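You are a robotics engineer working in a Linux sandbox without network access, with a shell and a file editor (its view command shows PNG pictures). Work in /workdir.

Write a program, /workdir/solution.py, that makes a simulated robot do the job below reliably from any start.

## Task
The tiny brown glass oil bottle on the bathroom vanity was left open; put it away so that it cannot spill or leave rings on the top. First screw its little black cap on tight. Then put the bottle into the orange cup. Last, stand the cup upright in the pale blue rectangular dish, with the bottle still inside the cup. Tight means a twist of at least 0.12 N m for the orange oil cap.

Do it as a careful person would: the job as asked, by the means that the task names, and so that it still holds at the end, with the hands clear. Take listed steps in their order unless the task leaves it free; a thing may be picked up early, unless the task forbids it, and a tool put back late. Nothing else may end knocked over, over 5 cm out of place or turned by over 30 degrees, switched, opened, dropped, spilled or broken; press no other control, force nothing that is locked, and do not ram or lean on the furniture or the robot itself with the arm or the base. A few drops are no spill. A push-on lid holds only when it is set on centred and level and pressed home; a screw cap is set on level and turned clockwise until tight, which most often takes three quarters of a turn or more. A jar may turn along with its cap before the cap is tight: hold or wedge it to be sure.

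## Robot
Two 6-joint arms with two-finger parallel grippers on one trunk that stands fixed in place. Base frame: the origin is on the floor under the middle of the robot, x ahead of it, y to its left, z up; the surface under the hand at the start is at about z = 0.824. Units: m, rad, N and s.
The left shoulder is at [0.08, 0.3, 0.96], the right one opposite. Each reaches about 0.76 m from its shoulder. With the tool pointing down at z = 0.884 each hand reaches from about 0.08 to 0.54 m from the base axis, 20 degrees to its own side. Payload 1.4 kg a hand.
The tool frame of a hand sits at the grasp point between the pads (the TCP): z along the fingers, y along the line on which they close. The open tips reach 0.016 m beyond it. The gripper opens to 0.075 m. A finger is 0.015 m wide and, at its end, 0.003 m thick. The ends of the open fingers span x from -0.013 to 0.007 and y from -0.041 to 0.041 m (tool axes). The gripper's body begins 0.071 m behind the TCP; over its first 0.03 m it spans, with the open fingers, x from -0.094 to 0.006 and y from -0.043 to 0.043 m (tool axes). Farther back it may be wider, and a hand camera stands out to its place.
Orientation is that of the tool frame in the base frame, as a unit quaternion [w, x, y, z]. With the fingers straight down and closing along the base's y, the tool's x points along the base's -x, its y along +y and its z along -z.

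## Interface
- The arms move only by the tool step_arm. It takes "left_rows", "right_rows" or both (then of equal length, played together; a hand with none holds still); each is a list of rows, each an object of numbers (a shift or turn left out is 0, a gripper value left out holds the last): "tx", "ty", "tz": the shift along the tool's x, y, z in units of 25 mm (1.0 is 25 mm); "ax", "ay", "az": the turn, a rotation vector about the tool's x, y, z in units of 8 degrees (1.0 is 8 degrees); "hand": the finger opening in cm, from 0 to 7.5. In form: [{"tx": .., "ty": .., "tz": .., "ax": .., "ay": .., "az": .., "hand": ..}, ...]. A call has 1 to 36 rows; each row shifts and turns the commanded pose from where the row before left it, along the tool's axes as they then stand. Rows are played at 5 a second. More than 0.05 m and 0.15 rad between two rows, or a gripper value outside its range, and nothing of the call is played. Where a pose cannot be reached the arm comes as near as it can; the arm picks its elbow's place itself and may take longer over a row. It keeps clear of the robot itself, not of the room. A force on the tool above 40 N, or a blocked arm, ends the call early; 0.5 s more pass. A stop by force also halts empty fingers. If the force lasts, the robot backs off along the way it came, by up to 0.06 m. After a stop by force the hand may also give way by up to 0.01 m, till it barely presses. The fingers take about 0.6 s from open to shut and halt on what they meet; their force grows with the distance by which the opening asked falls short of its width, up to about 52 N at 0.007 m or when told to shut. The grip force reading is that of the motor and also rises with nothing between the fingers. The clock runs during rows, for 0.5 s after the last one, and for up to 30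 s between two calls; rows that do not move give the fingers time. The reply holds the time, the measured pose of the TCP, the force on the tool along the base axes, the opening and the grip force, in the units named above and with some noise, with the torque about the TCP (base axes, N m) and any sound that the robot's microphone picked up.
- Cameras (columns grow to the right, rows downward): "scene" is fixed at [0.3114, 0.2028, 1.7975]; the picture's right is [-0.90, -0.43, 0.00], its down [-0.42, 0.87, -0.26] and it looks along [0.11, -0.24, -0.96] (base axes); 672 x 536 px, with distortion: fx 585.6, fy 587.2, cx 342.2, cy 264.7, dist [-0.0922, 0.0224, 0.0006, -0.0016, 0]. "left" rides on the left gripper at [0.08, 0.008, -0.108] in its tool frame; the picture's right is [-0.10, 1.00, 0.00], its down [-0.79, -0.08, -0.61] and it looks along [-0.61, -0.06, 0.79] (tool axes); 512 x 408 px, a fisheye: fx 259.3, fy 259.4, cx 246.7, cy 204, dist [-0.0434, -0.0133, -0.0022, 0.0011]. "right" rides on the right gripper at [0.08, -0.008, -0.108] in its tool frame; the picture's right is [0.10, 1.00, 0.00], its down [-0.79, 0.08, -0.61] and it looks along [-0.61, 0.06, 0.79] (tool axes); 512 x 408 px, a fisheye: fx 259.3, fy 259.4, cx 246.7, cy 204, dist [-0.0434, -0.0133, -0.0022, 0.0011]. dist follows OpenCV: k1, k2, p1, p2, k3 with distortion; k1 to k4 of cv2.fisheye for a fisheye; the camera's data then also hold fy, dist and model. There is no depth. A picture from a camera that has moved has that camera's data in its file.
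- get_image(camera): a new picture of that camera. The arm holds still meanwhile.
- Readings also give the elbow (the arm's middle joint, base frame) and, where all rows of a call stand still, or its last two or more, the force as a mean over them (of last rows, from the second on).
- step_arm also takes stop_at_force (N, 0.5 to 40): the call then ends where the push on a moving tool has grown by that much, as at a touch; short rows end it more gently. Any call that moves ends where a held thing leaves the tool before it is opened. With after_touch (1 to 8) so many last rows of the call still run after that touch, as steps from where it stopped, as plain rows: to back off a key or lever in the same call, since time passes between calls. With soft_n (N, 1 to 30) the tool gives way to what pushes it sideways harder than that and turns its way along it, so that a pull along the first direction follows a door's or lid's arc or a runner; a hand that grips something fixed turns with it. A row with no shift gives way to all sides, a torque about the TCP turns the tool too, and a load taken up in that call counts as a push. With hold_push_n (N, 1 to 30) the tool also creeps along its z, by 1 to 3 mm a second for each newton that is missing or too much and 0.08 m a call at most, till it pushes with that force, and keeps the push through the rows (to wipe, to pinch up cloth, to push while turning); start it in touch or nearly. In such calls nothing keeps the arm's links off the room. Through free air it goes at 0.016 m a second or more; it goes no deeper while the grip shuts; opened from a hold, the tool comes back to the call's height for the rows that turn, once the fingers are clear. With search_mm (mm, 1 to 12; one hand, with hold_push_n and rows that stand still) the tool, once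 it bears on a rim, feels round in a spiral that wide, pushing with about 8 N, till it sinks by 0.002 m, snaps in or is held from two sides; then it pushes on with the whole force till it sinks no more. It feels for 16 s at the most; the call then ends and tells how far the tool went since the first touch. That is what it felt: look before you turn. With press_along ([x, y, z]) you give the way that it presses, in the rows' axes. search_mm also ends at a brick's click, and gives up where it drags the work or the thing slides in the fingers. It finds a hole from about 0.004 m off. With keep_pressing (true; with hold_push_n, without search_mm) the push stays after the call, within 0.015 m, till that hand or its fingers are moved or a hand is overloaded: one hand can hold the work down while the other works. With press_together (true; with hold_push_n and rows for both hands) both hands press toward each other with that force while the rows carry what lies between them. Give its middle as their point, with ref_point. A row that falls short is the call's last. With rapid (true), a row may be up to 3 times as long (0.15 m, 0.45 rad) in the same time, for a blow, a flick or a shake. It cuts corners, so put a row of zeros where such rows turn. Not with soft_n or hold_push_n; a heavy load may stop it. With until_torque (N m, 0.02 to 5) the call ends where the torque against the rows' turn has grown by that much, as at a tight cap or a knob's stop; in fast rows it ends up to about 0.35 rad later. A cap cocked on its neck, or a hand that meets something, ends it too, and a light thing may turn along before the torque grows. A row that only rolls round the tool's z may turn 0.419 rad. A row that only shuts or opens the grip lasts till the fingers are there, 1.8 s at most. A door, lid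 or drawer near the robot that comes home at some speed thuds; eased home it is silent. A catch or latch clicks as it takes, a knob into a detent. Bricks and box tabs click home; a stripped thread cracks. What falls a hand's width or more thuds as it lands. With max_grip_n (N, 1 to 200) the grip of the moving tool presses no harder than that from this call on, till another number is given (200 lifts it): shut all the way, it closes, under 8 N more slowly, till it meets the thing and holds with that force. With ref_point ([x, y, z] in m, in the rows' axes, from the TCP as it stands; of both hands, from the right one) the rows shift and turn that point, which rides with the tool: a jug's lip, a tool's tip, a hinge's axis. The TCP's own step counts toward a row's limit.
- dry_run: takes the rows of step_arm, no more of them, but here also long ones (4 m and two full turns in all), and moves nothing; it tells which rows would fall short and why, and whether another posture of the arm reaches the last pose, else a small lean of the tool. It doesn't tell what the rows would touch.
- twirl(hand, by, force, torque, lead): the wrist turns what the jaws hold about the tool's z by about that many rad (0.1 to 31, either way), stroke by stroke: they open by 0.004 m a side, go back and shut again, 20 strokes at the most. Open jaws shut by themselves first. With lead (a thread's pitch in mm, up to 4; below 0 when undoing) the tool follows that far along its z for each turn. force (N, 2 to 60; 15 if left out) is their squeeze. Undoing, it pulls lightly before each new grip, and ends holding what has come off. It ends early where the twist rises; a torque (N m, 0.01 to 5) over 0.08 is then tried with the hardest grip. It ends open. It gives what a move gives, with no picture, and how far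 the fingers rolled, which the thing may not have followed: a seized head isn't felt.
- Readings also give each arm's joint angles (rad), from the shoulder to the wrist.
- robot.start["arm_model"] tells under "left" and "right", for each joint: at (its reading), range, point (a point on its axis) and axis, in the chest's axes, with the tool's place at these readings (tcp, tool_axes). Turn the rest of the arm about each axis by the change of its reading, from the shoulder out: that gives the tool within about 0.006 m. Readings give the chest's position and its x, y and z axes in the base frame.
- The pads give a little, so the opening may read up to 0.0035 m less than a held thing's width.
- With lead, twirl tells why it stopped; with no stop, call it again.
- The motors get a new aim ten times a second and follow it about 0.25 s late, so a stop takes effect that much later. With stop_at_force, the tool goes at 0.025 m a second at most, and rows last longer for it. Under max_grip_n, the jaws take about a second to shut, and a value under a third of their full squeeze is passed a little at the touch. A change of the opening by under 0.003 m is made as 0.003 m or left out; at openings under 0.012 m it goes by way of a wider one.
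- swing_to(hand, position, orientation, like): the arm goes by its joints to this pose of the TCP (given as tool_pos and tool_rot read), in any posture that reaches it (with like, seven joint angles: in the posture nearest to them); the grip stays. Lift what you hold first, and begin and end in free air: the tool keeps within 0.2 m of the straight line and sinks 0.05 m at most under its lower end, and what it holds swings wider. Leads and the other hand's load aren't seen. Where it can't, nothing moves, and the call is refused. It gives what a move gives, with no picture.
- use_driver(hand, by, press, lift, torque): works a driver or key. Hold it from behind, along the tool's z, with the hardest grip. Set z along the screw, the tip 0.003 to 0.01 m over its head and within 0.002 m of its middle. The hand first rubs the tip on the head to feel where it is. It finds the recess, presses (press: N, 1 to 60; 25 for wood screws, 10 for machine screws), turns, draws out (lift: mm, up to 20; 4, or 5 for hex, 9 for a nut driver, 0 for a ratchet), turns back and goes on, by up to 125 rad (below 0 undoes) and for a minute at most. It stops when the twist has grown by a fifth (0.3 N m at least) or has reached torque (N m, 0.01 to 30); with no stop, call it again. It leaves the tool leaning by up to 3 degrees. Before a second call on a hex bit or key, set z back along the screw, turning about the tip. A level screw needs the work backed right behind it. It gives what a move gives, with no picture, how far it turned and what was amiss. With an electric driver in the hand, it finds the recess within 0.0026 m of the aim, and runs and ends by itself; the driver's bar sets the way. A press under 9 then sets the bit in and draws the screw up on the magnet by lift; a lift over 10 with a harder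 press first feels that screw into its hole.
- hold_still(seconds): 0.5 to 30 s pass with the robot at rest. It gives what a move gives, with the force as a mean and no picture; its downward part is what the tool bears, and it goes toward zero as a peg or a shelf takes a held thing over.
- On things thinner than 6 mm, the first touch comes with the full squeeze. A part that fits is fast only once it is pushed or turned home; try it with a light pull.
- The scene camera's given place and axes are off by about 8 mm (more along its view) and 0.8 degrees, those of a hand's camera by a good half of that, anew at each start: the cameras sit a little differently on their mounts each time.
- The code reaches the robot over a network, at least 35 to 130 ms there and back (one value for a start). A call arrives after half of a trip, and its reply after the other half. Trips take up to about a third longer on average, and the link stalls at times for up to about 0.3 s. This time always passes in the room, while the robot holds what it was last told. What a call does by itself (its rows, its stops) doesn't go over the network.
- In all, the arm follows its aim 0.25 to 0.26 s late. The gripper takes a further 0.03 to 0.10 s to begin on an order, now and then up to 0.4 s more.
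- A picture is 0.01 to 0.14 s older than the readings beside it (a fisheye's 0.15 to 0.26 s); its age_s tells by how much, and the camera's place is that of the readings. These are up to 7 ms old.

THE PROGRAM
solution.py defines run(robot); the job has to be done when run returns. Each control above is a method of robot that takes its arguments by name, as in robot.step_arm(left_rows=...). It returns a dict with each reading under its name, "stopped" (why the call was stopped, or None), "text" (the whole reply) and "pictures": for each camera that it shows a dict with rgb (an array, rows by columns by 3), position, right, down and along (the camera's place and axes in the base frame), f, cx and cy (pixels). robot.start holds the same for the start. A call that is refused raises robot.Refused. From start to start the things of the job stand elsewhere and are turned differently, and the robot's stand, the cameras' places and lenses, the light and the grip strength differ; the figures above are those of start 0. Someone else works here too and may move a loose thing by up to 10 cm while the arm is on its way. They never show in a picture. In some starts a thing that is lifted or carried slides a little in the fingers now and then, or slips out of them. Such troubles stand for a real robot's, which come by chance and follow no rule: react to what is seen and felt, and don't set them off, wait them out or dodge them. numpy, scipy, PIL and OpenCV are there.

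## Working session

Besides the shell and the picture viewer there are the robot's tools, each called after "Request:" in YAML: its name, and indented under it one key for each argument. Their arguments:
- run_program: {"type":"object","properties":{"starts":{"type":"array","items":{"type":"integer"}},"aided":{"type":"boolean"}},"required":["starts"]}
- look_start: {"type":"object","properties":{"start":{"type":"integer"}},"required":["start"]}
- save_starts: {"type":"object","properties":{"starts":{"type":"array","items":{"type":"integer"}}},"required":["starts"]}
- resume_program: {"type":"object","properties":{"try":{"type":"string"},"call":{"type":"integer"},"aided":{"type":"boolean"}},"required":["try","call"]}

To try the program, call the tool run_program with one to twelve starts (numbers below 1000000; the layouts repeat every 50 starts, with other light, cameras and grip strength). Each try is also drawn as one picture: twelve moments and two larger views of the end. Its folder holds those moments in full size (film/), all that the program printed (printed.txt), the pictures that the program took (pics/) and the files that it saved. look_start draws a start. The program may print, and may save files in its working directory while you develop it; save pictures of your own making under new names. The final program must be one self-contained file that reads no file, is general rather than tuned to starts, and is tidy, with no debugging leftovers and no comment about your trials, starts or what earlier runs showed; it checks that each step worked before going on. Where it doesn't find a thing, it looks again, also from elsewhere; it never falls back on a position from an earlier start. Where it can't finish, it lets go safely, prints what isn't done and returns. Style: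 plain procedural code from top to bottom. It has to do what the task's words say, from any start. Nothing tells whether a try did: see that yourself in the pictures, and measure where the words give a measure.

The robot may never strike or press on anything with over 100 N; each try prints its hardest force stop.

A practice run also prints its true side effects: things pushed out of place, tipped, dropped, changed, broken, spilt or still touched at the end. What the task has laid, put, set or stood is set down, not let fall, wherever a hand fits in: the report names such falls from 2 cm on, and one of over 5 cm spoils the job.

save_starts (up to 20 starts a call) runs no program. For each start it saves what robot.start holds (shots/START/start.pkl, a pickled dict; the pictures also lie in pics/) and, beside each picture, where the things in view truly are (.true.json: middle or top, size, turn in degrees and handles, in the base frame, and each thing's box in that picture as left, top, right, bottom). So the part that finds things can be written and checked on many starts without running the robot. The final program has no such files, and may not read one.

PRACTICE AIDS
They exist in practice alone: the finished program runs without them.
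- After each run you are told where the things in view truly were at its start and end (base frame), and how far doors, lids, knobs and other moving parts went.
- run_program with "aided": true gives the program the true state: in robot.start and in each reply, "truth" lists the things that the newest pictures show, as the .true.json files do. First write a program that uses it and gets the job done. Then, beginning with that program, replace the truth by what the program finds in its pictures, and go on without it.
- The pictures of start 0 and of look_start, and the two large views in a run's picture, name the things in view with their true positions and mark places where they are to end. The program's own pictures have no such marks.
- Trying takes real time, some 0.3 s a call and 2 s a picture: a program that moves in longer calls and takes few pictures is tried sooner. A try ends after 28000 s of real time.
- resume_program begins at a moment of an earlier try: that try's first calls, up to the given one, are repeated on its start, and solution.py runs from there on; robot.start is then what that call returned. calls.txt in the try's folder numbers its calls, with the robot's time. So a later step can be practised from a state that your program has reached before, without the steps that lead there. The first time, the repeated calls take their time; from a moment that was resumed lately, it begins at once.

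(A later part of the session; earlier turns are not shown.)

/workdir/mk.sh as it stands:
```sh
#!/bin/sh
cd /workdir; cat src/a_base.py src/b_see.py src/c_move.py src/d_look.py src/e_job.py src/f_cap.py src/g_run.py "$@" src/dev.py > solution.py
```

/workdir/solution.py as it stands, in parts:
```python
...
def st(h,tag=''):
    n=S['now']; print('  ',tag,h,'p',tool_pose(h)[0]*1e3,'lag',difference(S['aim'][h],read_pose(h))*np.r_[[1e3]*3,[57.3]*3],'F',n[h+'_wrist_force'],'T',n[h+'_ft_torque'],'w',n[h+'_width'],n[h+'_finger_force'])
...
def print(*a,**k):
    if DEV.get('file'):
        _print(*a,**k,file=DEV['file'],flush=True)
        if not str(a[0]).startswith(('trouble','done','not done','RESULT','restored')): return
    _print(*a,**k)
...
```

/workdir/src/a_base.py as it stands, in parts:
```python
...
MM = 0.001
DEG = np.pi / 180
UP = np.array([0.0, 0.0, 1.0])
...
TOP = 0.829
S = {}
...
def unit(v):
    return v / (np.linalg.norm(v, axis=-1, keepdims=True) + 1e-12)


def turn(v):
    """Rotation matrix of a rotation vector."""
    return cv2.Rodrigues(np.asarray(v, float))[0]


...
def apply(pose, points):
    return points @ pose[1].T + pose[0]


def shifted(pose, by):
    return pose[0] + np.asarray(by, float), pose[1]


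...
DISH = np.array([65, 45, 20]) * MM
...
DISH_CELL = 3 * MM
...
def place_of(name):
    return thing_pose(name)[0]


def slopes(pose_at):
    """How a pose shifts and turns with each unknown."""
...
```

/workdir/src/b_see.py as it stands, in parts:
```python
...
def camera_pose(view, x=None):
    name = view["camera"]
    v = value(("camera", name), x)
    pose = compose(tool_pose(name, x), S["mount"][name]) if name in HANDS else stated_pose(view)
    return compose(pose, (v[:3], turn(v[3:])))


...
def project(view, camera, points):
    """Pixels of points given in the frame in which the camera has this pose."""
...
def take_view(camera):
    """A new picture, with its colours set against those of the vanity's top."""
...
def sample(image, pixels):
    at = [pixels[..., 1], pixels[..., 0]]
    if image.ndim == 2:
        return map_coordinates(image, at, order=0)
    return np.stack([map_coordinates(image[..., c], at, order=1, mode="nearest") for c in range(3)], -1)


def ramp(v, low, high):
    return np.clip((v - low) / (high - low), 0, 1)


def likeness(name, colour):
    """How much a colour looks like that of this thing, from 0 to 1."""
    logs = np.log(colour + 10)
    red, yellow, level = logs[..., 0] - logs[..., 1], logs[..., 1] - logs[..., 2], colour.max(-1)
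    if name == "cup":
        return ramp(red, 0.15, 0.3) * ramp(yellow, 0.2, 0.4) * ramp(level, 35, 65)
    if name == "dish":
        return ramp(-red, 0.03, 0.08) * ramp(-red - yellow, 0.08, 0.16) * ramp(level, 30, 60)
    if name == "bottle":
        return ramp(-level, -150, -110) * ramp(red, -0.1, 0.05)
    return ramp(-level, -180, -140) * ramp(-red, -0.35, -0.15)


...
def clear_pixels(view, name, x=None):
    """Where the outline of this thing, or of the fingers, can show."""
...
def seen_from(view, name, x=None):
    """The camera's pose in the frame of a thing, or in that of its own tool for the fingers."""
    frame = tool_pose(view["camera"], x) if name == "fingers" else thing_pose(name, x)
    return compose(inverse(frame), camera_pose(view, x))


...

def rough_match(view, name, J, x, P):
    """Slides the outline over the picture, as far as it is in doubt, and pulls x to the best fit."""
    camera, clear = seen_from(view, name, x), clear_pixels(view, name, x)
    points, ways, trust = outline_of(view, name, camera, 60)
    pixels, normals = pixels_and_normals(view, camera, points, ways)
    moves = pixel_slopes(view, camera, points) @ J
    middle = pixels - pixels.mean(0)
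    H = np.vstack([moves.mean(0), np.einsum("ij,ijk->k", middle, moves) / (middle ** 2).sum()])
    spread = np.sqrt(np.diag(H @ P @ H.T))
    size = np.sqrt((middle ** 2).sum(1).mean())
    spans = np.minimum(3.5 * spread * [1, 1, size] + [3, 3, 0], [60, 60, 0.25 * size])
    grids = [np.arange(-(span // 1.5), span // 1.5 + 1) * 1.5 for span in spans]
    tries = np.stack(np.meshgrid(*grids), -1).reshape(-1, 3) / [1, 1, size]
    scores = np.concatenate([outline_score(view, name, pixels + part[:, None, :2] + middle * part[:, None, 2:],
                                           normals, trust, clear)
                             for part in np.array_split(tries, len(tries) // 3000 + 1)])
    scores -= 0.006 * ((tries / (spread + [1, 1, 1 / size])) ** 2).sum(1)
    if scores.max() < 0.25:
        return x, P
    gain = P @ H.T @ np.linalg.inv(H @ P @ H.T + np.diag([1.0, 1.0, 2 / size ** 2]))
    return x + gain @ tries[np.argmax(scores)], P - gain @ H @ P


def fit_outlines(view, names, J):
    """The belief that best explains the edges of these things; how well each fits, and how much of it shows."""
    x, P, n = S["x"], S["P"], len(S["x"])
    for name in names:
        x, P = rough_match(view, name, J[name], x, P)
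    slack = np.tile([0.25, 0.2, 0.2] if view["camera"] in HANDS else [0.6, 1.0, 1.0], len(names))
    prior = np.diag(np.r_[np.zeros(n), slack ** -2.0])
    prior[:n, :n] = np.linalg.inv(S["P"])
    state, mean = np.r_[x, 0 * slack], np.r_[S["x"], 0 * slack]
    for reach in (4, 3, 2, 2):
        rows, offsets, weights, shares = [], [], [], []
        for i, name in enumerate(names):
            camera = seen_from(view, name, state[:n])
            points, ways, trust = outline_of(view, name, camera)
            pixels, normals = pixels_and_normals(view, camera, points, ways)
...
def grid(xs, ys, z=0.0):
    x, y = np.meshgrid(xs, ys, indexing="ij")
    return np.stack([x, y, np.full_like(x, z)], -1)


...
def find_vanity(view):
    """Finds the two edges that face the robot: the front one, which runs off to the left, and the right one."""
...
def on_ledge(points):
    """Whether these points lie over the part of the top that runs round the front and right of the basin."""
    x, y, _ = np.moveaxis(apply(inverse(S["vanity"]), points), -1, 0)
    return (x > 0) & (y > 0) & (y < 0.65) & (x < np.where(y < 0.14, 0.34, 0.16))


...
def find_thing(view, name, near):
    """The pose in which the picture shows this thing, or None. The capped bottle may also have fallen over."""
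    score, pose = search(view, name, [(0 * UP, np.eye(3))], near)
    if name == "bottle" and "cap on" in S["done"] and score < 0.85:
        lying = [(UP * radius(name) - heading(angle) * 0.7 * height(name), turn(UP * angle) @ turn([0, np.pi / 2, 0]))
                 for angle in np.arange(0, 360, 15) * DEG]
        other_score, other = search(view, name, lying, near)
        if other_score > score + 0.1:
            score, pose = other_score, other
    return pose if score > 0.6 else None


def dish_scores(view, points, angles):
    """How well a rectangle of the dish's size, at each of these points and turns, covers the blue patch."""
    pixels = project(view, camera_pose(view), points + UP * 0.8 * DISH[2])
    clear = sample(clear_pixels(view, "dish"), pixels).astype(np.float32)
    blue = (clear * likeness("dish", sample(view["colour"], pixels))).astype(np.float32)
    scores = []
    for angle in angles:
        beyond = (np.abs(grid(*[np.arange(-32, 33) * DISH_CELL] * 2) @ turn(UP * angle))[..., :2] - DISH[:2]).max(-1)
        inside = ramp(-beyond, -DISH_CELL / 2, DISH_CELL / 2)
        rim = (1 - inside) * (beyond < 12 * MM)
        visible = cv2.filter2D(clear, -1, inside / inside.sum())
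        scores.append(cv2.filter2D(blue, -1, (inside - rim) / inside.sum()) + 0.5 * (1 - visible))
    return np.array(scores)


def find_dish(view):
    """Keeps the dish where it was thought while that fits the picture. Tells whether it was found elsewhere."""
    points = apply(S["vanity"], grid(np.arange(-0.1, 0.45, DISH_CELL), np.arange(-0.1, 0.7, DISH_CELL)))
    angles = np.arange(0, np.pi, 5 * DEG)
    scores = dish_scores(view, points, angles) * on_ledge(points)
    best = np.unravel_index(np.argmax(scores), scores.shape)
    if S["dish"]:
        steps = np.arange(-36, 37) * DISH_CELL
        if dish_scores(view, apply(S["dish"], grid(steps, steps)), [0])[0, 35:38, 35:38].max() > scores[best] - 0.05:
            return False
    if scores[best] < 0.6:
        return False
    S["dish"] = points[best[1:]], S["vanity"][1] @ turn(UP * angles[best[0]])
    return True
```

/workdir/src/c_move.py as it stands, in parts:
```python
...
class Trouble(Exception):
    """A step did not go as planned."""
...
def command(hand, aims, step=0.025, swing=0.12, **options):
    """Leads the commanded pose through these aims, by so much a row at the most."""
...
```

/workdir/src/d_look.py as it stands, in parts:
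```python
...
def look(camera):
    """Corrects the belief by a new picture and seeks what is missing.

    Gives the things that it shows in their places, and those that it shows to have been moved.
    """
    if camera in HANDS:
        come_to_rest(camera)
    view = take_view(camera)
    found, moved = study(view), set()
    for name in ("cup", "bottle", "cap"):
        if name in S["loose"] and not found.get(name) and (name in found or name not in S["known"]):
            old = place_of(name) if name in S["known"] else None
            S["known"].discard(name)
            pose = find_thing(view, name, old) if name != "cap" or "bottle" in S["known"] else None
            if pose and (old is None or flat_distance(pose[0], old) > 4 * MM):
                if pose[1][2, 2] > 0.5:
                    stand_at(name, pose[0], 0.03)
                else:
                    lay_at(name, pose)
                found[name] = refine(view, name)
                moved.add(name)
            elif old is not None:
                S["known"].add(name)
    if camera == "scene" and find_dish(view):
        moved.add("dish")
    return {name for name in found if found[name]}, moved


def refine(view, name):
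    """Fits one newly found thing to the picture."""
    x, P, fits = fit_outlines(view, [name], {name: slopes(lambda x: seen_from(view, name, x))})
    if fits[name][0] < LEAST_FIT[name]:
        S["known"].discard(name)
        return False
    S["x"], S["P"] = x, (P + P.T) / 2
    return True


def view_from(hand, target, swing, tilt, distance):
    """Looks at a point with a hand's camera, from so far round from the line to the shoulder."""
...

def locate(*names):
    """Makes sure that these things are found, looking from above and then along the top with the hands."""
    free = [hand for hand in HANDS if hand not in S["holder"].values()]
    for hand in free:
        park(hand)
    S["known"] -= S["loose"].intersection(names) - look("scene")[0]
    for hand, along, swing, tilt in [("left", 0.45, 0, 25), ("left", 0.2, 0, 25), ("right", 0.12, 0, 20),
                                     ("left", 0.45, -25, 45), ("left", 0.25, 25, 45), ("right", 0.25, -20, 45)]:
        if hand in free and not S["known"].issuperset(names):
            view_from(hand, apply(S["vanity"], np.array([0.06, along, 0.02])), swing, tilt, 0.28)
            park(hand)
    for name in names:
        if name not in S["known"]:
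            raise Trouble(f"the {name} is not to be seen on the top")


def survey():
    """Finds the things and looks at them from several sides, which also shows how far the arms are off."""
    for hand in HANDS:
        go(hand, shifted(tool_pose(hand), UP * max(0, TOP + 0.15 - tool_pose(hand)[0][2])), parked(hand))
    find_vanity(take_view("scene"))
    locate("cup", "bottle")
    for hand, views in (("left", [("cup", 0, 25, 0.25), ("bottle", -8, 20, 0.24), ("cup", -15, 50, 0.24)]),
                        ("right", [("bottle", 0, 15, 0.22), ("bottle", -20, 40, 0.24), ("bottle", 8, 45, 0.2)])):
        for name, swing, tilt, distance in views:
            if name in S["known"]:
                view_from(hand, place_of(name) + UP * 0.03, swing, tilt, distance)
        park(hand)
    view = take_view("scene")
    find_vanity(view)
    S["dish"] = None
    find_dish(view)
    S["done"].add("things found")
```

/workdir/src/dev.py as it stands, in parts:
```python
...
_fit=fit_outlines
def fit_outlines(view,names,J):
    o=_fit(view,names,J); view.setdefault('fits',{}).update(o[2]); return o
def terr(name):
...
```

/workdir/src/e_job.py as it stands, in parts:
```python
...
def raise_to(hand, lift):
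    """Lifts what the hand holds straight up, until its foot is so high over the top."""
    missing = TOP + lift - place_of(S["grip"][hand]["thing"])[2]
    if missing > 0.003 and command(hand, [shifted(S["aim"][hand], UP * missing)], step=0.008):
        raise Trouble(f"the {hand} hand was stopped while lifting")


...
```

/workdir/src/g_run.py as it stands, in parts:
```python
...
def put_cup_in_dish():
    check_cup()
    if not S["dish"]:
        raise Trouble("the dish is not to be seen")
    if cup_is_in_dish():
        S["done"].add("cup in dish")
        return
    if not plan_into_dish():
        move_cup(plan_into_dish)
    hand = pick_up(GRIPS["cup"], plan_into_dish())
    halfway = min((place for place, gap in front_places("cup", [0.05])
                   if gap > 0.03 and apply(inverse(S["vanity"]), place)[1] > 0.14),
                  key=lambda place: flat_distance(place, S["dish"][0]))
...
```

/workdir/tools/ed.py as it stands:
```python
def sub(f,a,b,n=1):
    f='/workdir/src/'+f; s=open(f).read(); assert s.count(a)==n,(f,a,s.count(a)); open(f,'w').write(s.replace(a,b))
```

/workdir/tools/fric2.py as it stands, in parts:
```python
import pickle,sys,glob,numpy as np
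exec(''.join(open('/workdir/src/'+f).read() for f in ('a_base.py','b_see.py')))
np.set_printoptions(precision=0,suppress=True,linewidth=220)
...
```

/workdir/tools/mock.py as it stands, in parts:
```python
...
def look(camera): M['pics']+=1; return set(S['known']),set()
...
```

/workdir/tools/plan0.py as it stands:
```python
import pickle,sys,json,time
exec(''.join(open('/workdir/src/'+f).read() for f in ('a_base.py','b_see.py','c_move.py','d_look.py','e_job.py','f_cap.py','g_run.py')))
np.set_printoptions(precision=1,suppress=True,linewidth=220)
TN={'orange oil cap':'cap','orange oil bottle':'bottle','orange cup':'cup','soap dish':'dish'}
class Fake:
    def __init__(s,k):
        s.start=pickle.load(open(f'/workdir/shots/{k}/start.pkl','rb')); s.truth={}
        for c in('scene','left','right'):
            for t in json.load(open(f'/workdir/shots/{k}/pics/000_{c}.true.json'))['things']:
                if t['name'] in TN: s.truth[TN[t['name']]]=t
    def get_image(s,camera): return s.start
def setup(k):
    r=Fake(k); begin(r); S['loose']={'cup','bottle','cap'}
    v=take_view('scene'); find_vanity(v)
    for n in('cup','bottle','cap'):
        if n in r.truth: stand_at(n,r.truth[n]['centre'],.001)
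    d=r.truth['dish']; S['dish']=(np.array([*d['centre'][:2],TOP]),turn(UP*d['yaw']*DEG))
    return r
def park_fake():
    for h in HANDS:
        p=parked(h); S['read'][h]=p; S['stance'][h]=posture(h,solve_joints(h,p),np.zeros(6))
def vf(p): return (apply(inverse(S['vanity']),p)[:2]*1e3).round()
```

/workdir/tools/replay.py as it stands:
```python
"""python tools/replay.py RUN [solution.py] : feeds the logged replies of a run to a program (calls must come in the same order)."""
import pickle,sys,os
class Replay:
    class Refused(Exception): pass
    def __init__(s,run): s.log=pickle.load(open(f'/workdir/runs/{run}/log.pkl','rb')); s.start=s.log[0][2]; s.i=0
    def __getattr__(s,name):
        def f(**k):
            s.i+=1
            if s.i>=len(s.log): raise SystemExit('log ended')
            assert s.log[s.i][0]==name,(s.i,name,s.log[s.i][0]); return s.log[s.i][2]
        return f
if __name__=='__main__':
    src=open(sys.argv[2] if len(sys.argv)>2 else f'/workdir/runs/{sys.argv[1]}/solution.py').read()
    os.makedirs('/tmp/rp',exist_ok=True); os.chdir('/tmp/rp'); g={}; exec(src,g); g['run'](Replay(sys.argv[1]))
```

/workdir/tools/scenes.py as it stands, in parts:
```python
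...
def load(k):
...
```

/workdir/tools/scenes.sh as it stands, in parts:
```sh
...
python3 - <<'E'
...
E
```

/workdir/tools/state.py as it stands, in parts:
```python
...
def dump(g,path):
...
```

View /tmp/m.png

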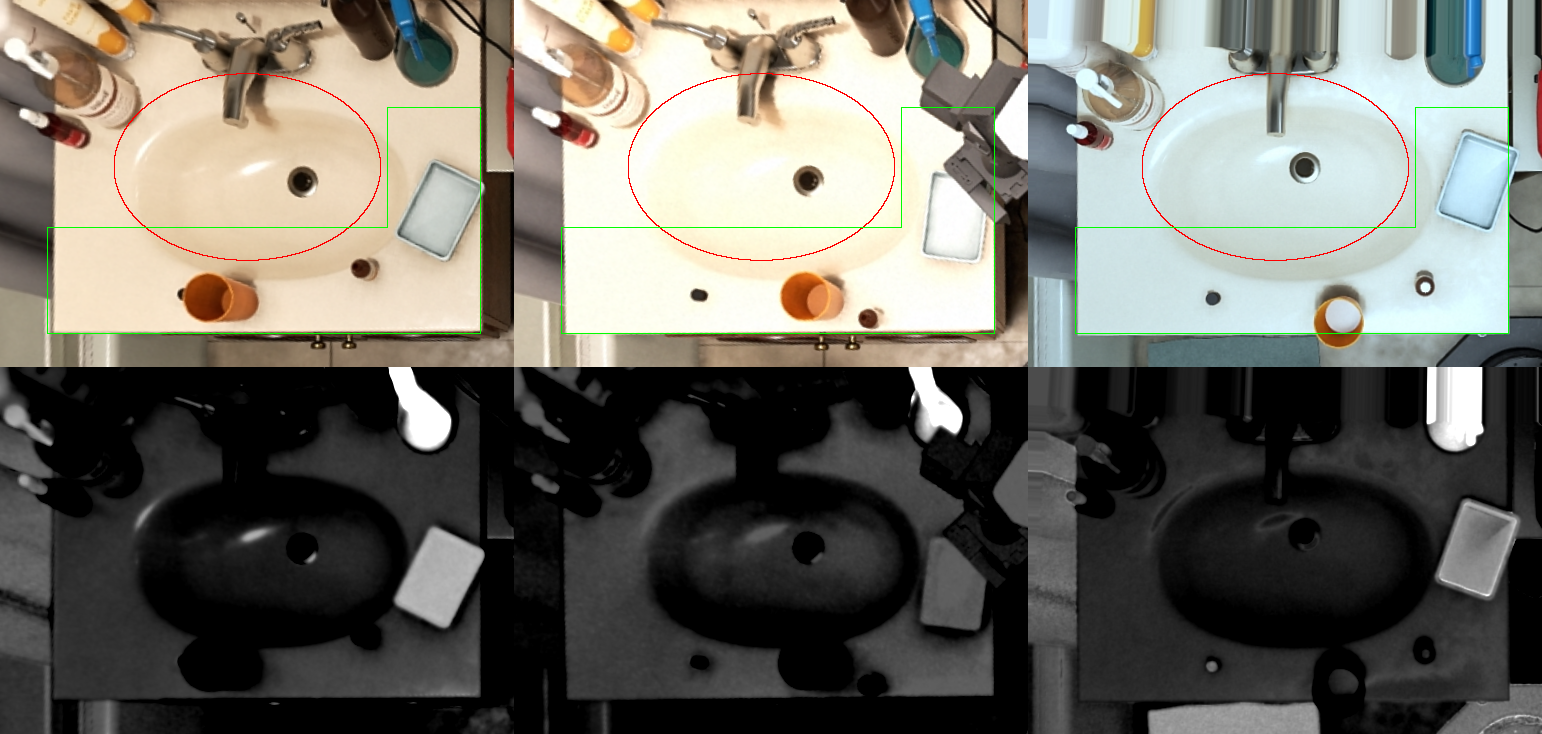

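```bash
cd /workdir && cat > /tmp/p.py <<'EOF'
import sys,re; sys.path.insert(0,'tools')
from ed import sub
s=open('src/b_see.py').read(); i=s.index('def dish_scores(')
open('src/b_see.py','w').write(s[:i]+'''def dish_scores(view, points, angles):
    """How well a rectangle of the dish's size, at each of these points and turns, matches a pale blue patch."""
    pixels = project(view, camera_pose(view), points + UP * 0.8 * DISH[2])
    clear = sample(clear_pixels(view, "dish"), pixels)
    logs = np.log(sample(view["colour"], pixels) + 10)
    blue = logs[..., 2] - logs[..., 0]
    pale = (blue < 0.45) & (logs.max(-1) > np.percentile(logs.max(-1), 90) - 0.9)
    layers = np.dstack([clear] + [clear * pale * ramp(blue, least, 1.4 * least) for least in (0.04, 0.07, 0.11)])
    scores = []
    for angle in angles:
        beyond = (np.abs(grid(*[np.arange(-32, 33) * DISH_CELL] * 2) @ turn(UP * angle))[..., :2] - DISH[:2]).max(-1)
        inside = ramp(-beyond, -DISH_CELL / 2, DISH_CELL / 2)
        inner, outer = (cv2.filter2D(layers.astype(np.float32), -1, part / part.sum())
                        for part in (inside, (1 - inside) * (beyond < 12 * MM)))
        scores.append((inner[..., 1:] / np.maximum(inner[..., :1], 0.8)
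                       - 0.7 * outer[..., 1:] / np.maximum(outer[..., :1], 0.1)).max(-1))
    return np.array(scores)


def find_dish(view):
    """Keeps the dish where it was thought unless the picture clearly shows it elsewhere. Tells whether it does."""
    points = apply(S["vanity"], grid(np.arange(-0.1, 0.45, DISH_CELL), np.arange(-0.1, 0.7, DISH_CELL)))
    angles, least = np.arange(0, np.pi, 5 * DEG), 0.62
    scores = dish_scores(view, points, angles) * on_ledge(points)
    if S["dish"]:
        steps = np.arange(-36, 37) * DISH_CELL
        least = max(0.7, dish_scores(view, apply(S["dish"], grid(steps, steps)), [0])[0, 35:38, 35:38].max() + 0.08)
    if scores.max() < least:
        return False
    best = np.unravel_index(np.argmax(scores), scores.shape)
    S["dish"] = points[best[1:]], S["vanity"][1] @ turn(UP * angles[best[0]])
    return True
''')
sub('b_see.py','''    if name == "dish":
        return ramp(-red, 0.03, 0.08) * ramp(-red - yellow, 0.08, 0.16) * ramp(level, 30, 60)
''','')
sub('b_see.py','''def rough_match(view, name, J, x, P):
    """Slides the outline over the picture, as far as it is in doubt, and pulls x to the best fit."""''','''def rough_match(view, name, J, x, P, widest):
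    """Slides the outline over the picture as far as it is in doubt, by widest pixels at most, and pulls x to the best fit."""''')
sub('b_see.py','''[60, 60, 0.25 * size])''','''[widest, widest, 0.25 * size])''')
sub('b_see.py','''def fit_outlines(view, names, J):''','''def fit_outlines(view, names, J, widest=60):''')
sub('b_see.py','''rough_match(view, name, J[name], x, P)''','''rough_match(view, name, J[name], x, P, widest)''')
sub('d_look.py','''{name: slopes(lambda x: seen_from(view, name, x))})''','''{name: slopes(lambda x: seen_from(view, name, x))}, 8)''')
sub('dev.py','''def fit_outlines(view,names,J):
    o=_fit(view,names,J)''','''def fit_outlines(view,names,J,*a):
    o=_fit(view,names,J,*a)''')
EOF
python3 /tmp/p.py; time sh tools/scenes.sh
```

```text
158
cup found 158 score pct [0.71 0.75 0.84] err [11.32 21.94 24.98] rival 
   bad: []
bottle found 157 score pct [0.67 0.81 0.88] err [11.35 21.39 24.75] rival 
   bad: []
cap found 152 score pct [0.61 0.79 1.  ] err [ 12.52  26.47 420.42] rival 
   bad: [('s6', 0.61, 262), ('21/6', 0.61, 420), ('s108', 0.65, 376), ('s173', 0.74, 394), ('22/6', 0.64, 263), ('25/58', 0.47, -1)]
dish found 143 score pct [0.63 0.71 0.93] err [12.29 24.79 98.45] rival [0.37 0.59 0.68]
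   bad: [('s0', 0.43, -1), ('s10', 0.49, -1), ('s101', 0.33, -1), ('s150', 0.04, -1), ('s16', 0.6, -1), ('s200', 0.34, -1), ('s27', 0.53, -1), ('21/1', 0.37, -1), ('s1', 0.39, -1), ('s100', 0.36, -1), ('s115', 0.63, 98), ('s151', 0.38, -1), ('s201', 0.27, -1), ('s205', 0.61, -1), ('s210', 0.53, -1), ('21/10', 0.49, -1)]
van angle [-46.5 -46.  -44.  -43.5]
white change [('s163', array([1.1 , 1.01, 0.9 ], dtype=float32), array([1.03, 1.03, 0.95], dtype=float32), array([254., 254., 226.], dtype=float32)), ('25/64', array([1.06, 1.03, 0.91], dtype=float32), array([0.94, 1.03, 1.04], dtype=float32), array([191., 201., 191.], dtype=float32)), ('s162', array([1.08, 1.  , 0.92], dtype=float32), array([1.03, 1.02, 0.95], dtype=float32), array([254., 251., 227.], dtype=float32)), ('s214', array([1.02, 1.04, 0.94], dtype=float32), array([0.99, 1.03, 0.98], dtype=float32), array([183., 185., 162.], dtype=float32))]
real	2m34.050s
user	5m2.217s
sys	0m2.226s
```

```bash
cd /workdir && cat > tools/dishes.py <<'EOF'
"""new dish detector and white balance on the pictures of logged runs (old code replays the belief)"""
import pickle,sys,os,glob,numpy as np
sys.path.insert(0,'/workdir/tools')
from replay import Replay
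new={}; exec(''.join(open('/workdir/src/'+f).read() for f in ('a_base.py','b_see.py')),new)
os.makedirs('/tmp/rp'+sys.argv[1],exist_ok=True); os.chdir('/tmp/rp'+sys.argv[1]); out=[]
for run in sorted(os.path.basename(p) for p in glob.glob('/workdir/runs/02[45]*'))[int(sys.argv[1])::2]:
    g={}; exec(open(f'/workdir/runs/{run}/solution.py').read(),g); g['DEV']['save']=False; g['print']=lambda *a,**k:None; S=new['S']=g['S']; new['GRIPS']=g['GRIPS']; W={}; st=g['study']
    def study(view):
        o=st(view); n=g['DEV']['n']; c=view['camera']
        if n>52: raise SystemExit
        if c not in W: W[c]=new['top_colour'](view); out.append((run,'white',c,W[c],S['white'][c]))
        if c=='scene' or n<9:
            v=dict(view,colour=view['colour']*S['white'][c]/W[c]); P=new['apply'](S['vanity'],new['grid'](np.arange(-.1,.45,.003),np.arange(-.1,.7,.003)))
            s=(new['dish_scores'](v,P,np.arange(0,np.pi,.0873))*new['on_ledge'](P)).max(0); d=np.linalg.norm(P[...,:2]-g['DEV']['truth']['dish']['centre'][:2],axis=-1)
            out.append((run,n,c,s[d<.035].max(),s[d>.05].max(),d.flat[s.argmax()],bool(S['grip'])))
        return o
    g['study']=study
    try: g['_run'](g['_Rec'](Replay(run)))
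    except (SystemExit,AssertionError) as e: pass
pickle.dump(out,open(f'/tmp/di{sys.argv[1]}.pkl','wb'))
EOF
cat > tools/dishes.sh <<'EOF'
cd /workdir; (timeout 570 python3 tools/dishes.py 0 & timeout 570 python3 tools/dishes.py 1; wait)
python3 - <<'E'
import pickle,numpy as np
np.set_printoptions(precision=2,suppress=True,linewidth=200)
O=pickle.load(open('/tmp/di0.pkl','rb'))+pickle.load(open('/tmp/di1.pkl','rb'))
print('white changes',[(o[0],o[2],o[3],o[4]) for o in O if o[1]=='white' and abs(o[3]-o[4]).max()>.035])
O=[o for o in O if o[1]!='white']
for c,gr in(('scene',False),('scene',True),('left',False),('right',False)):
    a=np.array([o[3:6] for o in O if o[2]==c and o[6]==gr]); f=a[:,0]>.7
    print(c,gr,len(a),'true',np.percentile(a[:,0],[0,5,25,50]),'rival',np.percentile(a[:,1],[50,95,100]),'err',np.percentile(a[f,2]*1e3,[50,95,100]))
print([(o[0],o[1],o[2],round(float(o[3]),2),round(float(o[4]),2)) for o in O if o[4]>.6][:20])
E
EOF
time sh tools/dishes.sh
```

```text
white changes [('025_start64', 'scene', array([0.94, 1.03, 1.04], dtype=float32), array([1.06, 1.03, 0.91], dtype=float32))]
scene False 242 true [0.   0.51 0.93 0.94] rival [0.49 0.6  0.64] err [ 8.35 21.52 40.24]
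scene True 96 true [0.   0.01 0.92 0.94] rival [0.48 0.6  0.63] err [ 8.39 14.97 21.95]
left False 73 true [0.13 0.37 0.73 0.82] rival [0.57 0.7  0.8 ] err [ 14.05  32.8  205.22]
right False 71 true [0.   0.01 0.51 0.83] rival [0.51 0.61 0.66] err [10.48 22.1  23.36]
[('024_start50', 4, 'left', 0.69, 0.65), ('024_start54', 4, 'left', 0.75, 0.66), ('024_start71', 3, 'left', 0.89, 0.62), ('024_start71', 5, 'right', 0.88, 0.61), ('024_start71', 10, 'scene', 0.93, 0.61), ('024_start71', 17, 'scene', 0.93, 0.62), ('024_start71', 22, 'scene', 0.93, 0.62), ('024_start71', 42, 'scene', 0.93, 0.62), ('024_start71', 47, 'scene', 0.93, 0.63), ('024_start74', 4, 'left', 0.74, 0.64), ('024_start76', 4, 'left', 0.71, 0.65), ('024_start78', 4, 'left', 0.78, 0.74), ('025_start51', 4, 'left', 0.77, 0.62), ('025_start54', 4, 'left', 0.76, 0.64), ('025_start56', 2, 'left', 0.91, 0.6), ('025_start56', 4, 'left', 0.79, 0.7), ('025_start62', 4, 'left', 0.79, 0.62), ('025_start64', 2, 'left', 0.89, 0.65), ('025_start64', 4, 'left', 0.57, 0.62), ('025_start76', 4, 'left', 0.7, 0.66)]
real	9m4.320s
user	16m54.830s
sys	0m5.944s
```

```bash
cd /workdir && cat > /tmp/d.py <<'EOF'
import sys; ks=sys.argv[1:]; sys.argv=sys.argv[:1]
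exec(open('/workdir/tools/scenes.py').read())
play=lambda *a,**k:None
ims=[]
for k in ks:
    T=load(k); v=take_view('scene'); find_vanity(v); look('scene'); im=np.ascontiguousarray(v['rgb'][...,::-1]).copy()
    u,w=project(v,camera_pose(v),place_of('cap')).astype(int); print(k,vf(place_of('cap')))
    im=cv2.copyMakeBorder(im,60,60,60,60,0)[w:w+120,u:u+120]; im=cv2.resize(im,None,fx=2.5,fy=2.5); cv2.circle(im,(150,150),25,(0,255,0),1); ims.append(im)
cv2.imwrite('/tmp/m.png',np.hstack(ims))
EOF
python3 /tmp/d.py 22/6 21/6 s108 s173; grep -n "trouble" -B7 runs/025_start77/dev.txt | cut -c1-200;  grep -n "trouble" -B12 runs/025_start51/dev.txt | cut -c1-200
```

```text
22/6 [  1. 175.]
21/6 [ 1. 15.]
s108 [225.  76.]
s173 [240.  83.]
97-  T  341.9 cap[559, 154, 891]y-40t0 bottle[559, 154, 862]y30t0 cup[557, 154, 872]y33t0
98-> put_cup_in_dish [] call 172 t=342
99-> locate ['cup'] call 172 t=342
100- pic33 scene cup:0.87/1.00 |   cup[-5.7 10.1 -0.4]t0/0 0.1s
101-> grasp ['left', 'cup', -0.27, 0.873] call 175 t=345
102- pic34 left fingers:0.94/1.00 cup:0.87/1.00 |   cup[-5.8 10.3 -0.4]t0/0 0.1s
103- pic35 scene cup:0.89/0.85 |   cup[-5.7 10.3 -0.4]t0/0 0.1s
104:trouble: something has been moved
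22- pic12 right fingers:0.96/1.00 cup:0.92/0.36 bottle:0.79/0.90 | cap[ 3.3 -8.8 -0. ]t0/0 bottle[ 2.4 -4.1  0.5]t0/0 cup[ 2.9 -7.2 -0.5]t0/0 0.2s
23-    right p [351.66 -49.87 860.11] lag [-0.32  0.31 -0.08  0.11 -0.07 -0.04] F [-1.5, -0.7, 0.7] T [0.02, -0.08, -0.02] w 0.0269 34.0
24-  T  62.2 cap[608, 170, 837]y-45t0 bottle[352, -44, 859]y175t0 cup[521, 117, 872]y128t0
25-> carry ['right', [0.392, -0.022, 0.829], 0.012] call 41 t=62
26- pic13 right fingers:0.84/0.67 cup:1.00/0.30 bottle:0.82/0.44 | cap[ 3.4 -8.9 -0. ]t0/0 bottle[ 5.1 -1.4 -0.1]t1/1 cup[ 3.  -7.3 -0.5]t0/0 0.2s
27- pic14 right fingers:0.85/0.65 bottle:0.94/0.42 | cap[ 3.4 -8.8 -0. ]t0/0 bottle[ 6.1 -0.8  0.4]t0/0 cup[ 3.  -7.2 -0.5]t0/0 0.1s
28-> lower ['right', [0.392, -0.022, 0.829]] call 47 t=66
29-    right p [386.51 -26.76 860.85] lag [-1.13 -1.25 -4.04 -0.42  0.4  -0.14] F [-0.6, -1.1, 0.5] T [-0.07, 0.04, -0.01] w 0.0269 33.7
30-  T  74.1 cap[608, 170, 837]y-45t0 bottle[387, -20, 859]y175t0 cup[521, 117, 872]y128t0
31-> release ['right'] call 50 t=74
32-  T  78.2 cap[608, 170, 837]y-45t0 bottle[387, -20, 858]y175t0 cup[521, 117, 872]y128t0
33- pic15 right fingers:0.97/1.00 cup:1.00/0.98 bottle:0.85/0.99 | cap[ 3.8 -7.4 -0. ]t0/0 bottle[ 2.8 -3.9  0.5]t0/0 cup[ 3.5 -6.  -0.5]t0/0 0.1s
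34:trouble: the bottle cannot be held where it stands
```

View /tmp/m.png

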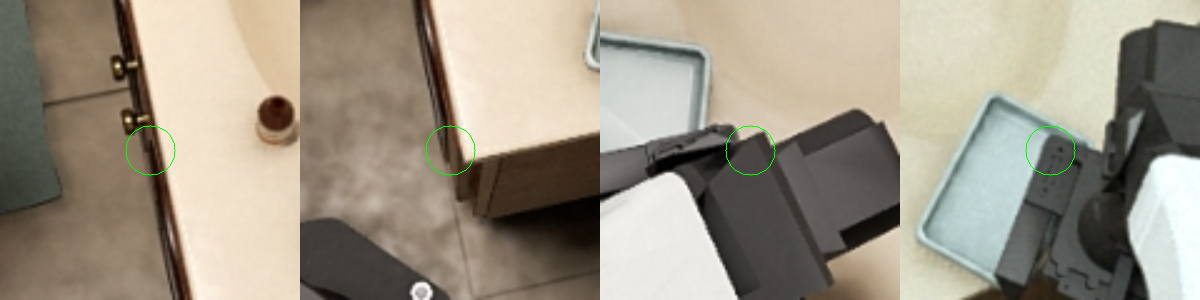

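```bash
cd /workdir && grep -h "search [lr][a-z]* " runs/02[1245]*/dev.txt | awk '{print $2,$3,$4,$(NF-1)}' | sort | uniq -c | awk '{printf "%s %s/%s %s x%s; ",$2,$3,$4,$5,$1}'; echo; cat > /tmp/p.py <<'EOF'
import sys,re; sys.path.insert(0,'tools')
from ed import sub
sub('b_see.py','''    return pose if score > 0.6 else None''','''    return pose if score > (0.75 if name == "cap" else 0.6) else None''')
sub('b_see.py','''    pixels = project(view, camera_pose(view), points + UP * 0.8 * DISH[2])
    clear = sample(clear_pixels(view, "dish"), pixels)
''','''    camera = camera_pose(view)
    pixels = project(view, camera, points + UP * 0.8 * DISH[2])
    clear = sample(clear_pixels(view, "dish"), pixels) * (unit(camera[0] - points)[..., 2] > 0.55)
''')
sub('b_see.py','''np.arange(0, np.pi, 5 * DEG), 0.62''','''np.arange(0, np.pi, 5 * DEG), 0.74''')
sub('b_see.py','''least = max(0.7, dish''','''least = max(least, dish''')
sub('d_look.py','''    if camera == "scene" and find_dish(view):''','''    if (camera == "scene" or not S["dish"]) and find_dish(view):''')
sub('d_look.py','''def locate(*names):''','''def missing(names):
    return [name for name in names if not (S["dish"] if name == "dish" else name in S["known"])]


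def locate(*names):''')
sub('d_look.py','''not S["known"].issuperset(names):''','''missing(names):''')
sub('d_look.py','''    for name in names:
        if name not in S["known"]:
            raise Trouble(f"the {name} is not to be seen on the top")
''','''    if missing(names):
        raise Trouble("not to be seen on the top: " + ", ".join(missing(names)))
''')
sub('d_look.py','''("right", 0.25, -20, 45)]:''','''("right", 0.25, -20, 45)]:''')
sub('d_look.py','''    for hand, along, swing, tilt in [("left", 0.45, 0, 25), ("left", 0.2, 0, 25), ("right", 0.12, 0, 20),
                                     ("left", 0.45, -25, 45), ("left", 0.25, 25, 45), ("right", 0.25, -20, 45)]:
        if hand in free and missing(names):
            view_from(hand, apply(S["vanity"], np.array([0.06, along, 0.02])), swing, tilt, 0.28)
''','''    for hand, deep, along, swing, tilt in [("left", 0.06, 0.45, 0, 25), ("left", 0.06, 0.2, 0, 25), ("right", 0.14, 0.1, 0, 20),
                                           ("left", 0.06, 0.45, -25, 45), ("left", 0.06, 0.25, 25, 45),
                                           ("right", 0.06, 0.2, -20, 45)]:
        if hand in free and missing(names):
            view_from(hand, apply(S["vanity"], np.array([deep, along, 0.02])), swing, tilt, 0.28)
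''')
sub('d_look.py','''    view = take_view("scene")
    find_vanity(view)
    S["dish"] = None
    find_dish(view)
''','''    find_vanity(take_view("scene"))
    S["dish"] = None
    locate("dish")
''')
sub('g_run.py','''    if not S["dish"]:
        raise Trouble("the dish is not to be seen")
''','')
sub('e_job.py','''    missing = TOP + lift - place_of(S["grip"][hand]["thing"])[2]
    if missing > 0.003 and command(hand, [shifted(S["aim"][hand], UP * missing)], step=0.008):''','''    rise = TOP + lift - place_of(S["grip"][hand]["thing"])[2]
    if rise > 0.003 and command(hand, [shifted(S["aim"][hand], UP * rise)], step=0.008):''')
EOF
python3 /tmp/p.py
cat > /tmp/d.py <<'EOF'
exec(open('/workdir/tools/plan0.py').read())
# can the fallback views be reached on all layouts?
for k in range(0,30,3):
    r=setup(k); park_fake(); o=[]
    travel=lambda h,p:o.append(f"{h[0]}{(p[0][2]-TOP)*1e3:.0f}"); look=lambda h:(set(),set())
    for hand, deep, along, swing, tilt in [("left", 0.06, 0.45, 0, 25), ("left", 0.06, 0.2, 0, 25), ("right", 0.14, 0.1, 0, 20),("left", 0.06, 0.45, -25, 45), ("left", 0.06, 0.25, 25, 45),("right", 0.06, 0.2, -20, 45)]:
        n=len(o); view_from(hand, apply(S["vanity"], np.array([deep, along, 0.02])), swing, tilt, 0.28)
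        if len(o)==n: o.append('-')
    print(k,*o,end=' | ')
EOF
python3 /tmp/d.py
```

```text
left bottle/1 0.56 x1; left bottle/[ ] x19; left bottle/[340.63 ] x1; left bottle/[454.98 ] x3; left bottle/[461.95 ] x1; left bottle/[466.11 ] x4; left bottle/[467.3 ] x1; left bottle/[467.49 ] x1; left bottle/[468.57 ] x1; left bottle/[469.84 ] x1; left bottle/[471.2 ] x1; left bottle/[471.3 ] x2; left bottle/[496.26 ] x1; left bottle/[497.12 ] x1; left bottle/[498.56 ] x1; left bottle/[509.47 ] x1; left bottle/[511.01 ] x1; left bottle/[512.4 ] x2; left bottle/[512.45 ] x1; left bottle/[513.79 ] x3; left bottle/[544.32 ] x1; left bottle/[793.69 ] x1; left bottle/[809.12 ] x1; left bottle/[809.17 ] x1; left bottle/[810.56 ] x1; left bottle/[816.17 ] x1; left bottle/[828.82 ] x1; left bottle/[828.87 ] x1; left cap/1 0.79 x1; left cap/1 0.93 x1; left cap/1 0.95 x1; left cap/[ ] x7; left cap/[328.38 ] x1; left cap/[360.57 ] x1; left cap/[466.2 ] x1; left cap/[489.92 ] x1; left cap/[601.51 ] x1; left cap/[614.19 ] x1; left cap/[616.91 ] x1; left cap/[622.57 ] x3; left cap/[624.03 ] x1; left cap/[643.72 ] x1; left cap/[643.82 ] x1; left cap/[643.91 ] x1; left cap/[645.35 ] x1; left cap/[647.41 ] x1; left cap/[648.01 ] x1; left cap/[650.64 ] x1; left cap/[650.74 ] x2; left cap/[652.1 ] x4; left cap/[658.63 ] x1; left cap/[677.32 ] x1; left cap/[681.22 ] x1; left cap/[704.7 ] x1; left cup/1 0.0 x1; left cup/1 0.8 x1; left cup/1 0.82 x2; left cup/1 0.98 x1; left cup/[367.78 ] x1; left cup/[368.47 ] x1; left cup/[369.22 ] x1; left cup/[369.9 ] x2; left cup/[370.6 ] x1; left cup/[382.04 ] x1; left cup/[389.29 ] x1; left cup/[392.67 ] x1; left cup/[394.42 ] x1; left cup/[405.58 ] x1; left cup/[459.41 ] x1; left cup/[557.53 ] x1; left cup/[567.38 ] x1; left cup/[575.76 ] x1; left cup/[577.03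 ] x1; left cup/[578.49 ] x3; left cup/[593.49 ] x1; left cup/[593.59 ] x2; right bottle/1 0.52 x2; right bottle/[ ] x1; right bottle/[393.48 ] x1; right bottle/[394.87 ] x5; right bottle/[396.31 ] x1; right bottle/[451.19 ] x1; right bottle/[493.49 ] x1; right bottle/[516.18 ] x1; right bottle/[655.11 ] x1; right bottle/[656.4 ] x1; right bottle/[656.45 ] x1; right bottle/[657.84 ] x1; right bottle/[660.62 ] x1; right bottle/[830.75 ] x1; right bottle/[833.73 ] x1; right bottle/[835.12 ] x1; right bottle/[836.56 ] x1; right bottle/[854.52 ] x1; right cap/[390.32 ] x1; right cap/[721.81 ] x1; right cap/[766.58 ] x1; right cup/1 0.91 x1; right cup/1 0.96 x2; right cup/1 0.97 x2; right cup/1 0.98 x1; right cup/1 0.99 x3; right cup/[425. 829.] x1; right cup/[431.19 ] x1; 
0 l143 l143 r152 l105 l105 r106 | 3 l211 l144 r150 l106 l106 r104 | 6 l143 l143 r151 l105 l105 r106 | 9 l143 l143 r152 l105 l105 r107 | 12 l144 l144 r152 l106 l117 r106 | 15 l144 l144 r152 l106 l106 r118 | 18 l144 l144 r151 l106 l106 r106 | 21 l144 l144 r151 l106 l106 r105 | 24 l143 l143 r151 l105 l105 r105 | 27 l144 l144 r151 l106 l106 r105 | 
```

```bash
cd /workdir && cat > /tmp/d.py <<'EOF'
import pickle
for run,rs in(('025_start56',[range(175,183),range(201,208),range(226,236)]),('022_start79',[range(186,197)])):
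    L=pickle.load(open(f'runs/{run}/log.pkl','rb')); print(run)
    for r in rs:
      for i in r:
        n,k,o=L[i]; T={t['name'][-3:]:(t['centre'],t['tilt']) for t in o.get('truth',[]) if t['name'] in('orange oil bottle',)}
        if n=='step_arm': print(i,len([*k.values()][0]),k.get('max_grip_n',''),o['time'],o['left_tool_pos'],o['left_width'],o['left_finger_force'],(o['stopped'] or '')[:60])
        else: print(i,'pic',T)
      print()
EOF
python3 /tmp/d.py
```

```text
025_start56
175 1  347.8 [0.4454, 0.0324, 0.8907] 0.0296 0.0 
176 pic {'tle': ([0.447, 0.024, 0.858], 0)}
177 3 42 349.6 [0.4452, 0.0321, 0.8908] 0.0178 38.9 
178 2  350.6 [0.4416, 0.0351, 0.892] 0.0176 38.7 
179 1  351.3 [0.4416, 0.0352, 0.8924] 0.0176 38.8 
180 pic {'tle': ([0.443, 0.027, 0.86], 1)}
181 11  354.2 [0.4934, 0.0837, 0.9072] 0.0 36.6 stopped in row 8 (left hand): the held thing left the tool; 
182 1  355.0 [0.4934, 0.0837, 0.9071] 0.0 36.7 

201 pic {'tle': ([0.475, 0.061, 0.858], 0)}
202 3 42 388.1 [0.4723, 0.0689, 0.8902] 0.0176 37.6 
203 2  389.1 [0.4684, 0.0708, 0.892] 0.0176 37.9 
204 1  389.8 [0.4684, 0.0708, 0.892] 0.0176 37.9 
205 pic {'tle': ([0.471, 0.064, 0.86], 2)}
206 7  392.5 [0.5155, 0.1086, 0.906] 0.0 0.0 stopped in row 7 (left hand): the held thing left the tool; 
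207 1  393.3 [0.5151, 0.1083, 0.9058] 0.0 0.1 

226 pic {'tle': ([0.522, 0.1, 0.858], 0)}
227 3 42 427.0 [0.5181, 0.104, 0.8905] 0.0178 38.9 
228 13  430.2 [0.5173, 0.1051, 0.9792] 0.0178 38.6 
229 1  430.9 [0.5173, 0.105, 0.9793] 0.0178 39.0 
230 pic {'tle': ([0.52, 0.099, 0.947], 1)}
231 8  433.4 [0.5733, 0.1634, 0.9912] 0.0178 38.9 
232 1  434.1 [0.5734, 0.1635, 0.9913] 0.0178 38.4 
233 pic {'tle': ([0.576, 0.16, 0.959], 1)}
234 pic {'tle': ([0.576, 0.16, 0.959], 1)}
235 1  435.6 [0.5734, 0.1636, 0.9913] 0.0178 38.7 

022_start79
186 pic {'tle': ([0.45, -0.025, 0.858], 0)}
187 3 42 394.1 [0.4474, -0.0223, 0.9004] 0.0179 41.6 
188 2  395.1 [0.444, -0.0199, 0.9021] 0.0179 41.5 
189 1  395.9 [0.444, -0.0199, 0.9022] 0.0179 41.9 
190 pic {'tle': ([0.446, -0.022, 0.86], 1)}
191 4  397.7 [0.4704, -0.003, 0.9077] 0.0179 41.2 
192 1  398.5 [0.4704, -0.003, 0.9078] 0.0179 41.4 
193 pic {'tle': ([0.473, -0.007, 0.866], 1)}
194 11  401.4 [0.4708, -0.0028, 0.9579] 0.0 40.2 stopped in row 7 (left hand): the held thing left the tool; 
195 1  402.2 [0.4708, -0.0028, 0.958] 0.0 40.3 
196 14  405.7 [0.3361, 0.2942, 0.9911] 0.0 40.2 
```

```bash
cd /workdir && cat exp/resume.py | cut -c1-220; echo ---; cat exp/x9.py | cut -c1-220; echo ---; cat tools/state.py | cut -c1-220; echo ---; ls -la /tmp/tail.py; head -c 300 /tmp/tail.py; echo; tail -c 200 /tmp/tail.py; sed -n 190,200p runs/022_start79/calls.txt | cut -c1-120
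```

```text
def restore(robot):
    import glob,pickle
    best=None
    for f in glob.glob('/workdir/exp/*.pkl'):
        s,args,call=pickle.load(open(f,'rb'))
        d=sum(np.abs(np.array(s['now'][h+'_joint angles'])-robot.start[h+'_joint angles']).sum() for h in HANDS)
        if best is None or d<best[0]: best=d,f,s,args
    print('restored',best[:2]); S.clear(); S.update(best[2]); S['robot']=robot; S['grip']={h:GRIPS[n] for h,n in S['grip'].items()}
    take_reply(robot.start); return best[3]
---
def x9():
    locate("cup","bottle"); tr('lying')
    global ease,set_fingers
    e0,s0=ease,set_fingers
    def e(h,*a):
        if h in S['grip']: st(h); tr('before ease')
        e0(h,*a)
        if h in S['grip']: st(h); tr('after ease')
    def s(h,w,f=None):
        if f==42:
            take_view(h); take_view('scene'); tr('pics'); e(h,0*UP); s0(h,0,1); tr('1N'); e(h,0*UP)
        s0(h,w,f); st(h); tr('fingers')
    ease,set_fingers=e,s
    h=stand_bottle_up()
    ease,set_fingers=e0,s0
    take_view(h); allow_sliding('bottle',.002,10*DEG); print(look(h)); tr(); look('scene')
---
"""load(run, call): replays a run with its own program up to the given call; gives the program's globals. hook(g,i) is called before each call."""
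import pickle,sys,os,io,contextlib
sys.path.insert(0,'/workdir/tools')
from replay import Replay
class Stop(BaseException): pass
def load(run,call=None,hook=None,at=None,quiet=True,src=None):
    src=src or open(f'/workdir/runs/{run}/solution.py').read()
    os.makedirs('/tmp/rp',exist_ok=True); os.chdir('/tmp/rp'); g={}; exec(src,g); g['DEV']['save']=False
    if quiet: g['print']=lambda *a,**k:None
    r=Replay(run); g['R']=r
    class W:
        Refused=Replay.Refused; start=r.start
        def __getattr__(s,name):
            def f(**k):
                if hook: hook(g,r.i+1,name,k)
                if call is not None and r.i>=call: raise Stop
                return getattr(r,name)(**k)
            return f
    if at:
        f0=g[at[0]]; n=[0]
        def stop(*a,**k):
            n[0]+=1
            if n[0]==at[1]: g['ARGS']=a; raise Stop
            return f0(*a,**k)
        g[at[0]]=stop
    try: g['_run'](g['_Rec'](W()))
    except (Stop,SystemExit): pass
    except Exception as e: print('ended',repr(e))
    if at: g[at[0]]=f0
    return g
def dump(g,path):
    S=dict(g['S']); S.pop('robot'); S['rays']={}
    S['grip']={h:[n for n in g['GRIPS'] if g['GRIPS'][n] is v][0] for h,v in S['grip'].items()}
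    pickle.dump((S,g.get('ARGS'),g['R'].i),open(path,'wb')); print(path,'call',g['R'].i)
---
-rw-r--r-- 1 agent agent 42 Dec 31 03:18 /tmp/tail.py
def _run(robot):
    restore(robot); x9()

def _run(robot):
    restore(robot); x9()
190 396.0 s get_image
191 397.7 s step_arm
192 398.5 s step_arm
193 398.6 s get_image
194 401.4 s step_arm
195 402.2 s step_arm
196 405.7 s step_arm
197 405.8 s get_image
198 408.1 s step_arm
199 411.8 s step_arm
200 412.6 s step_arm
```

```bash
cd /workdir && ls exp/*.pkl; echo "begin = restore" > exp/x10.py; ./mk.sh exp/resume.py exp/x10.py; python3 -c "import ast;ast.parse(open('solution.py').read())"
```

```text
exp/016_start12.pkl
exp/017_start0.pkl
exp/017_start2.pkl
exp/017_start5.pkl
exp/022_start79.pkl
```

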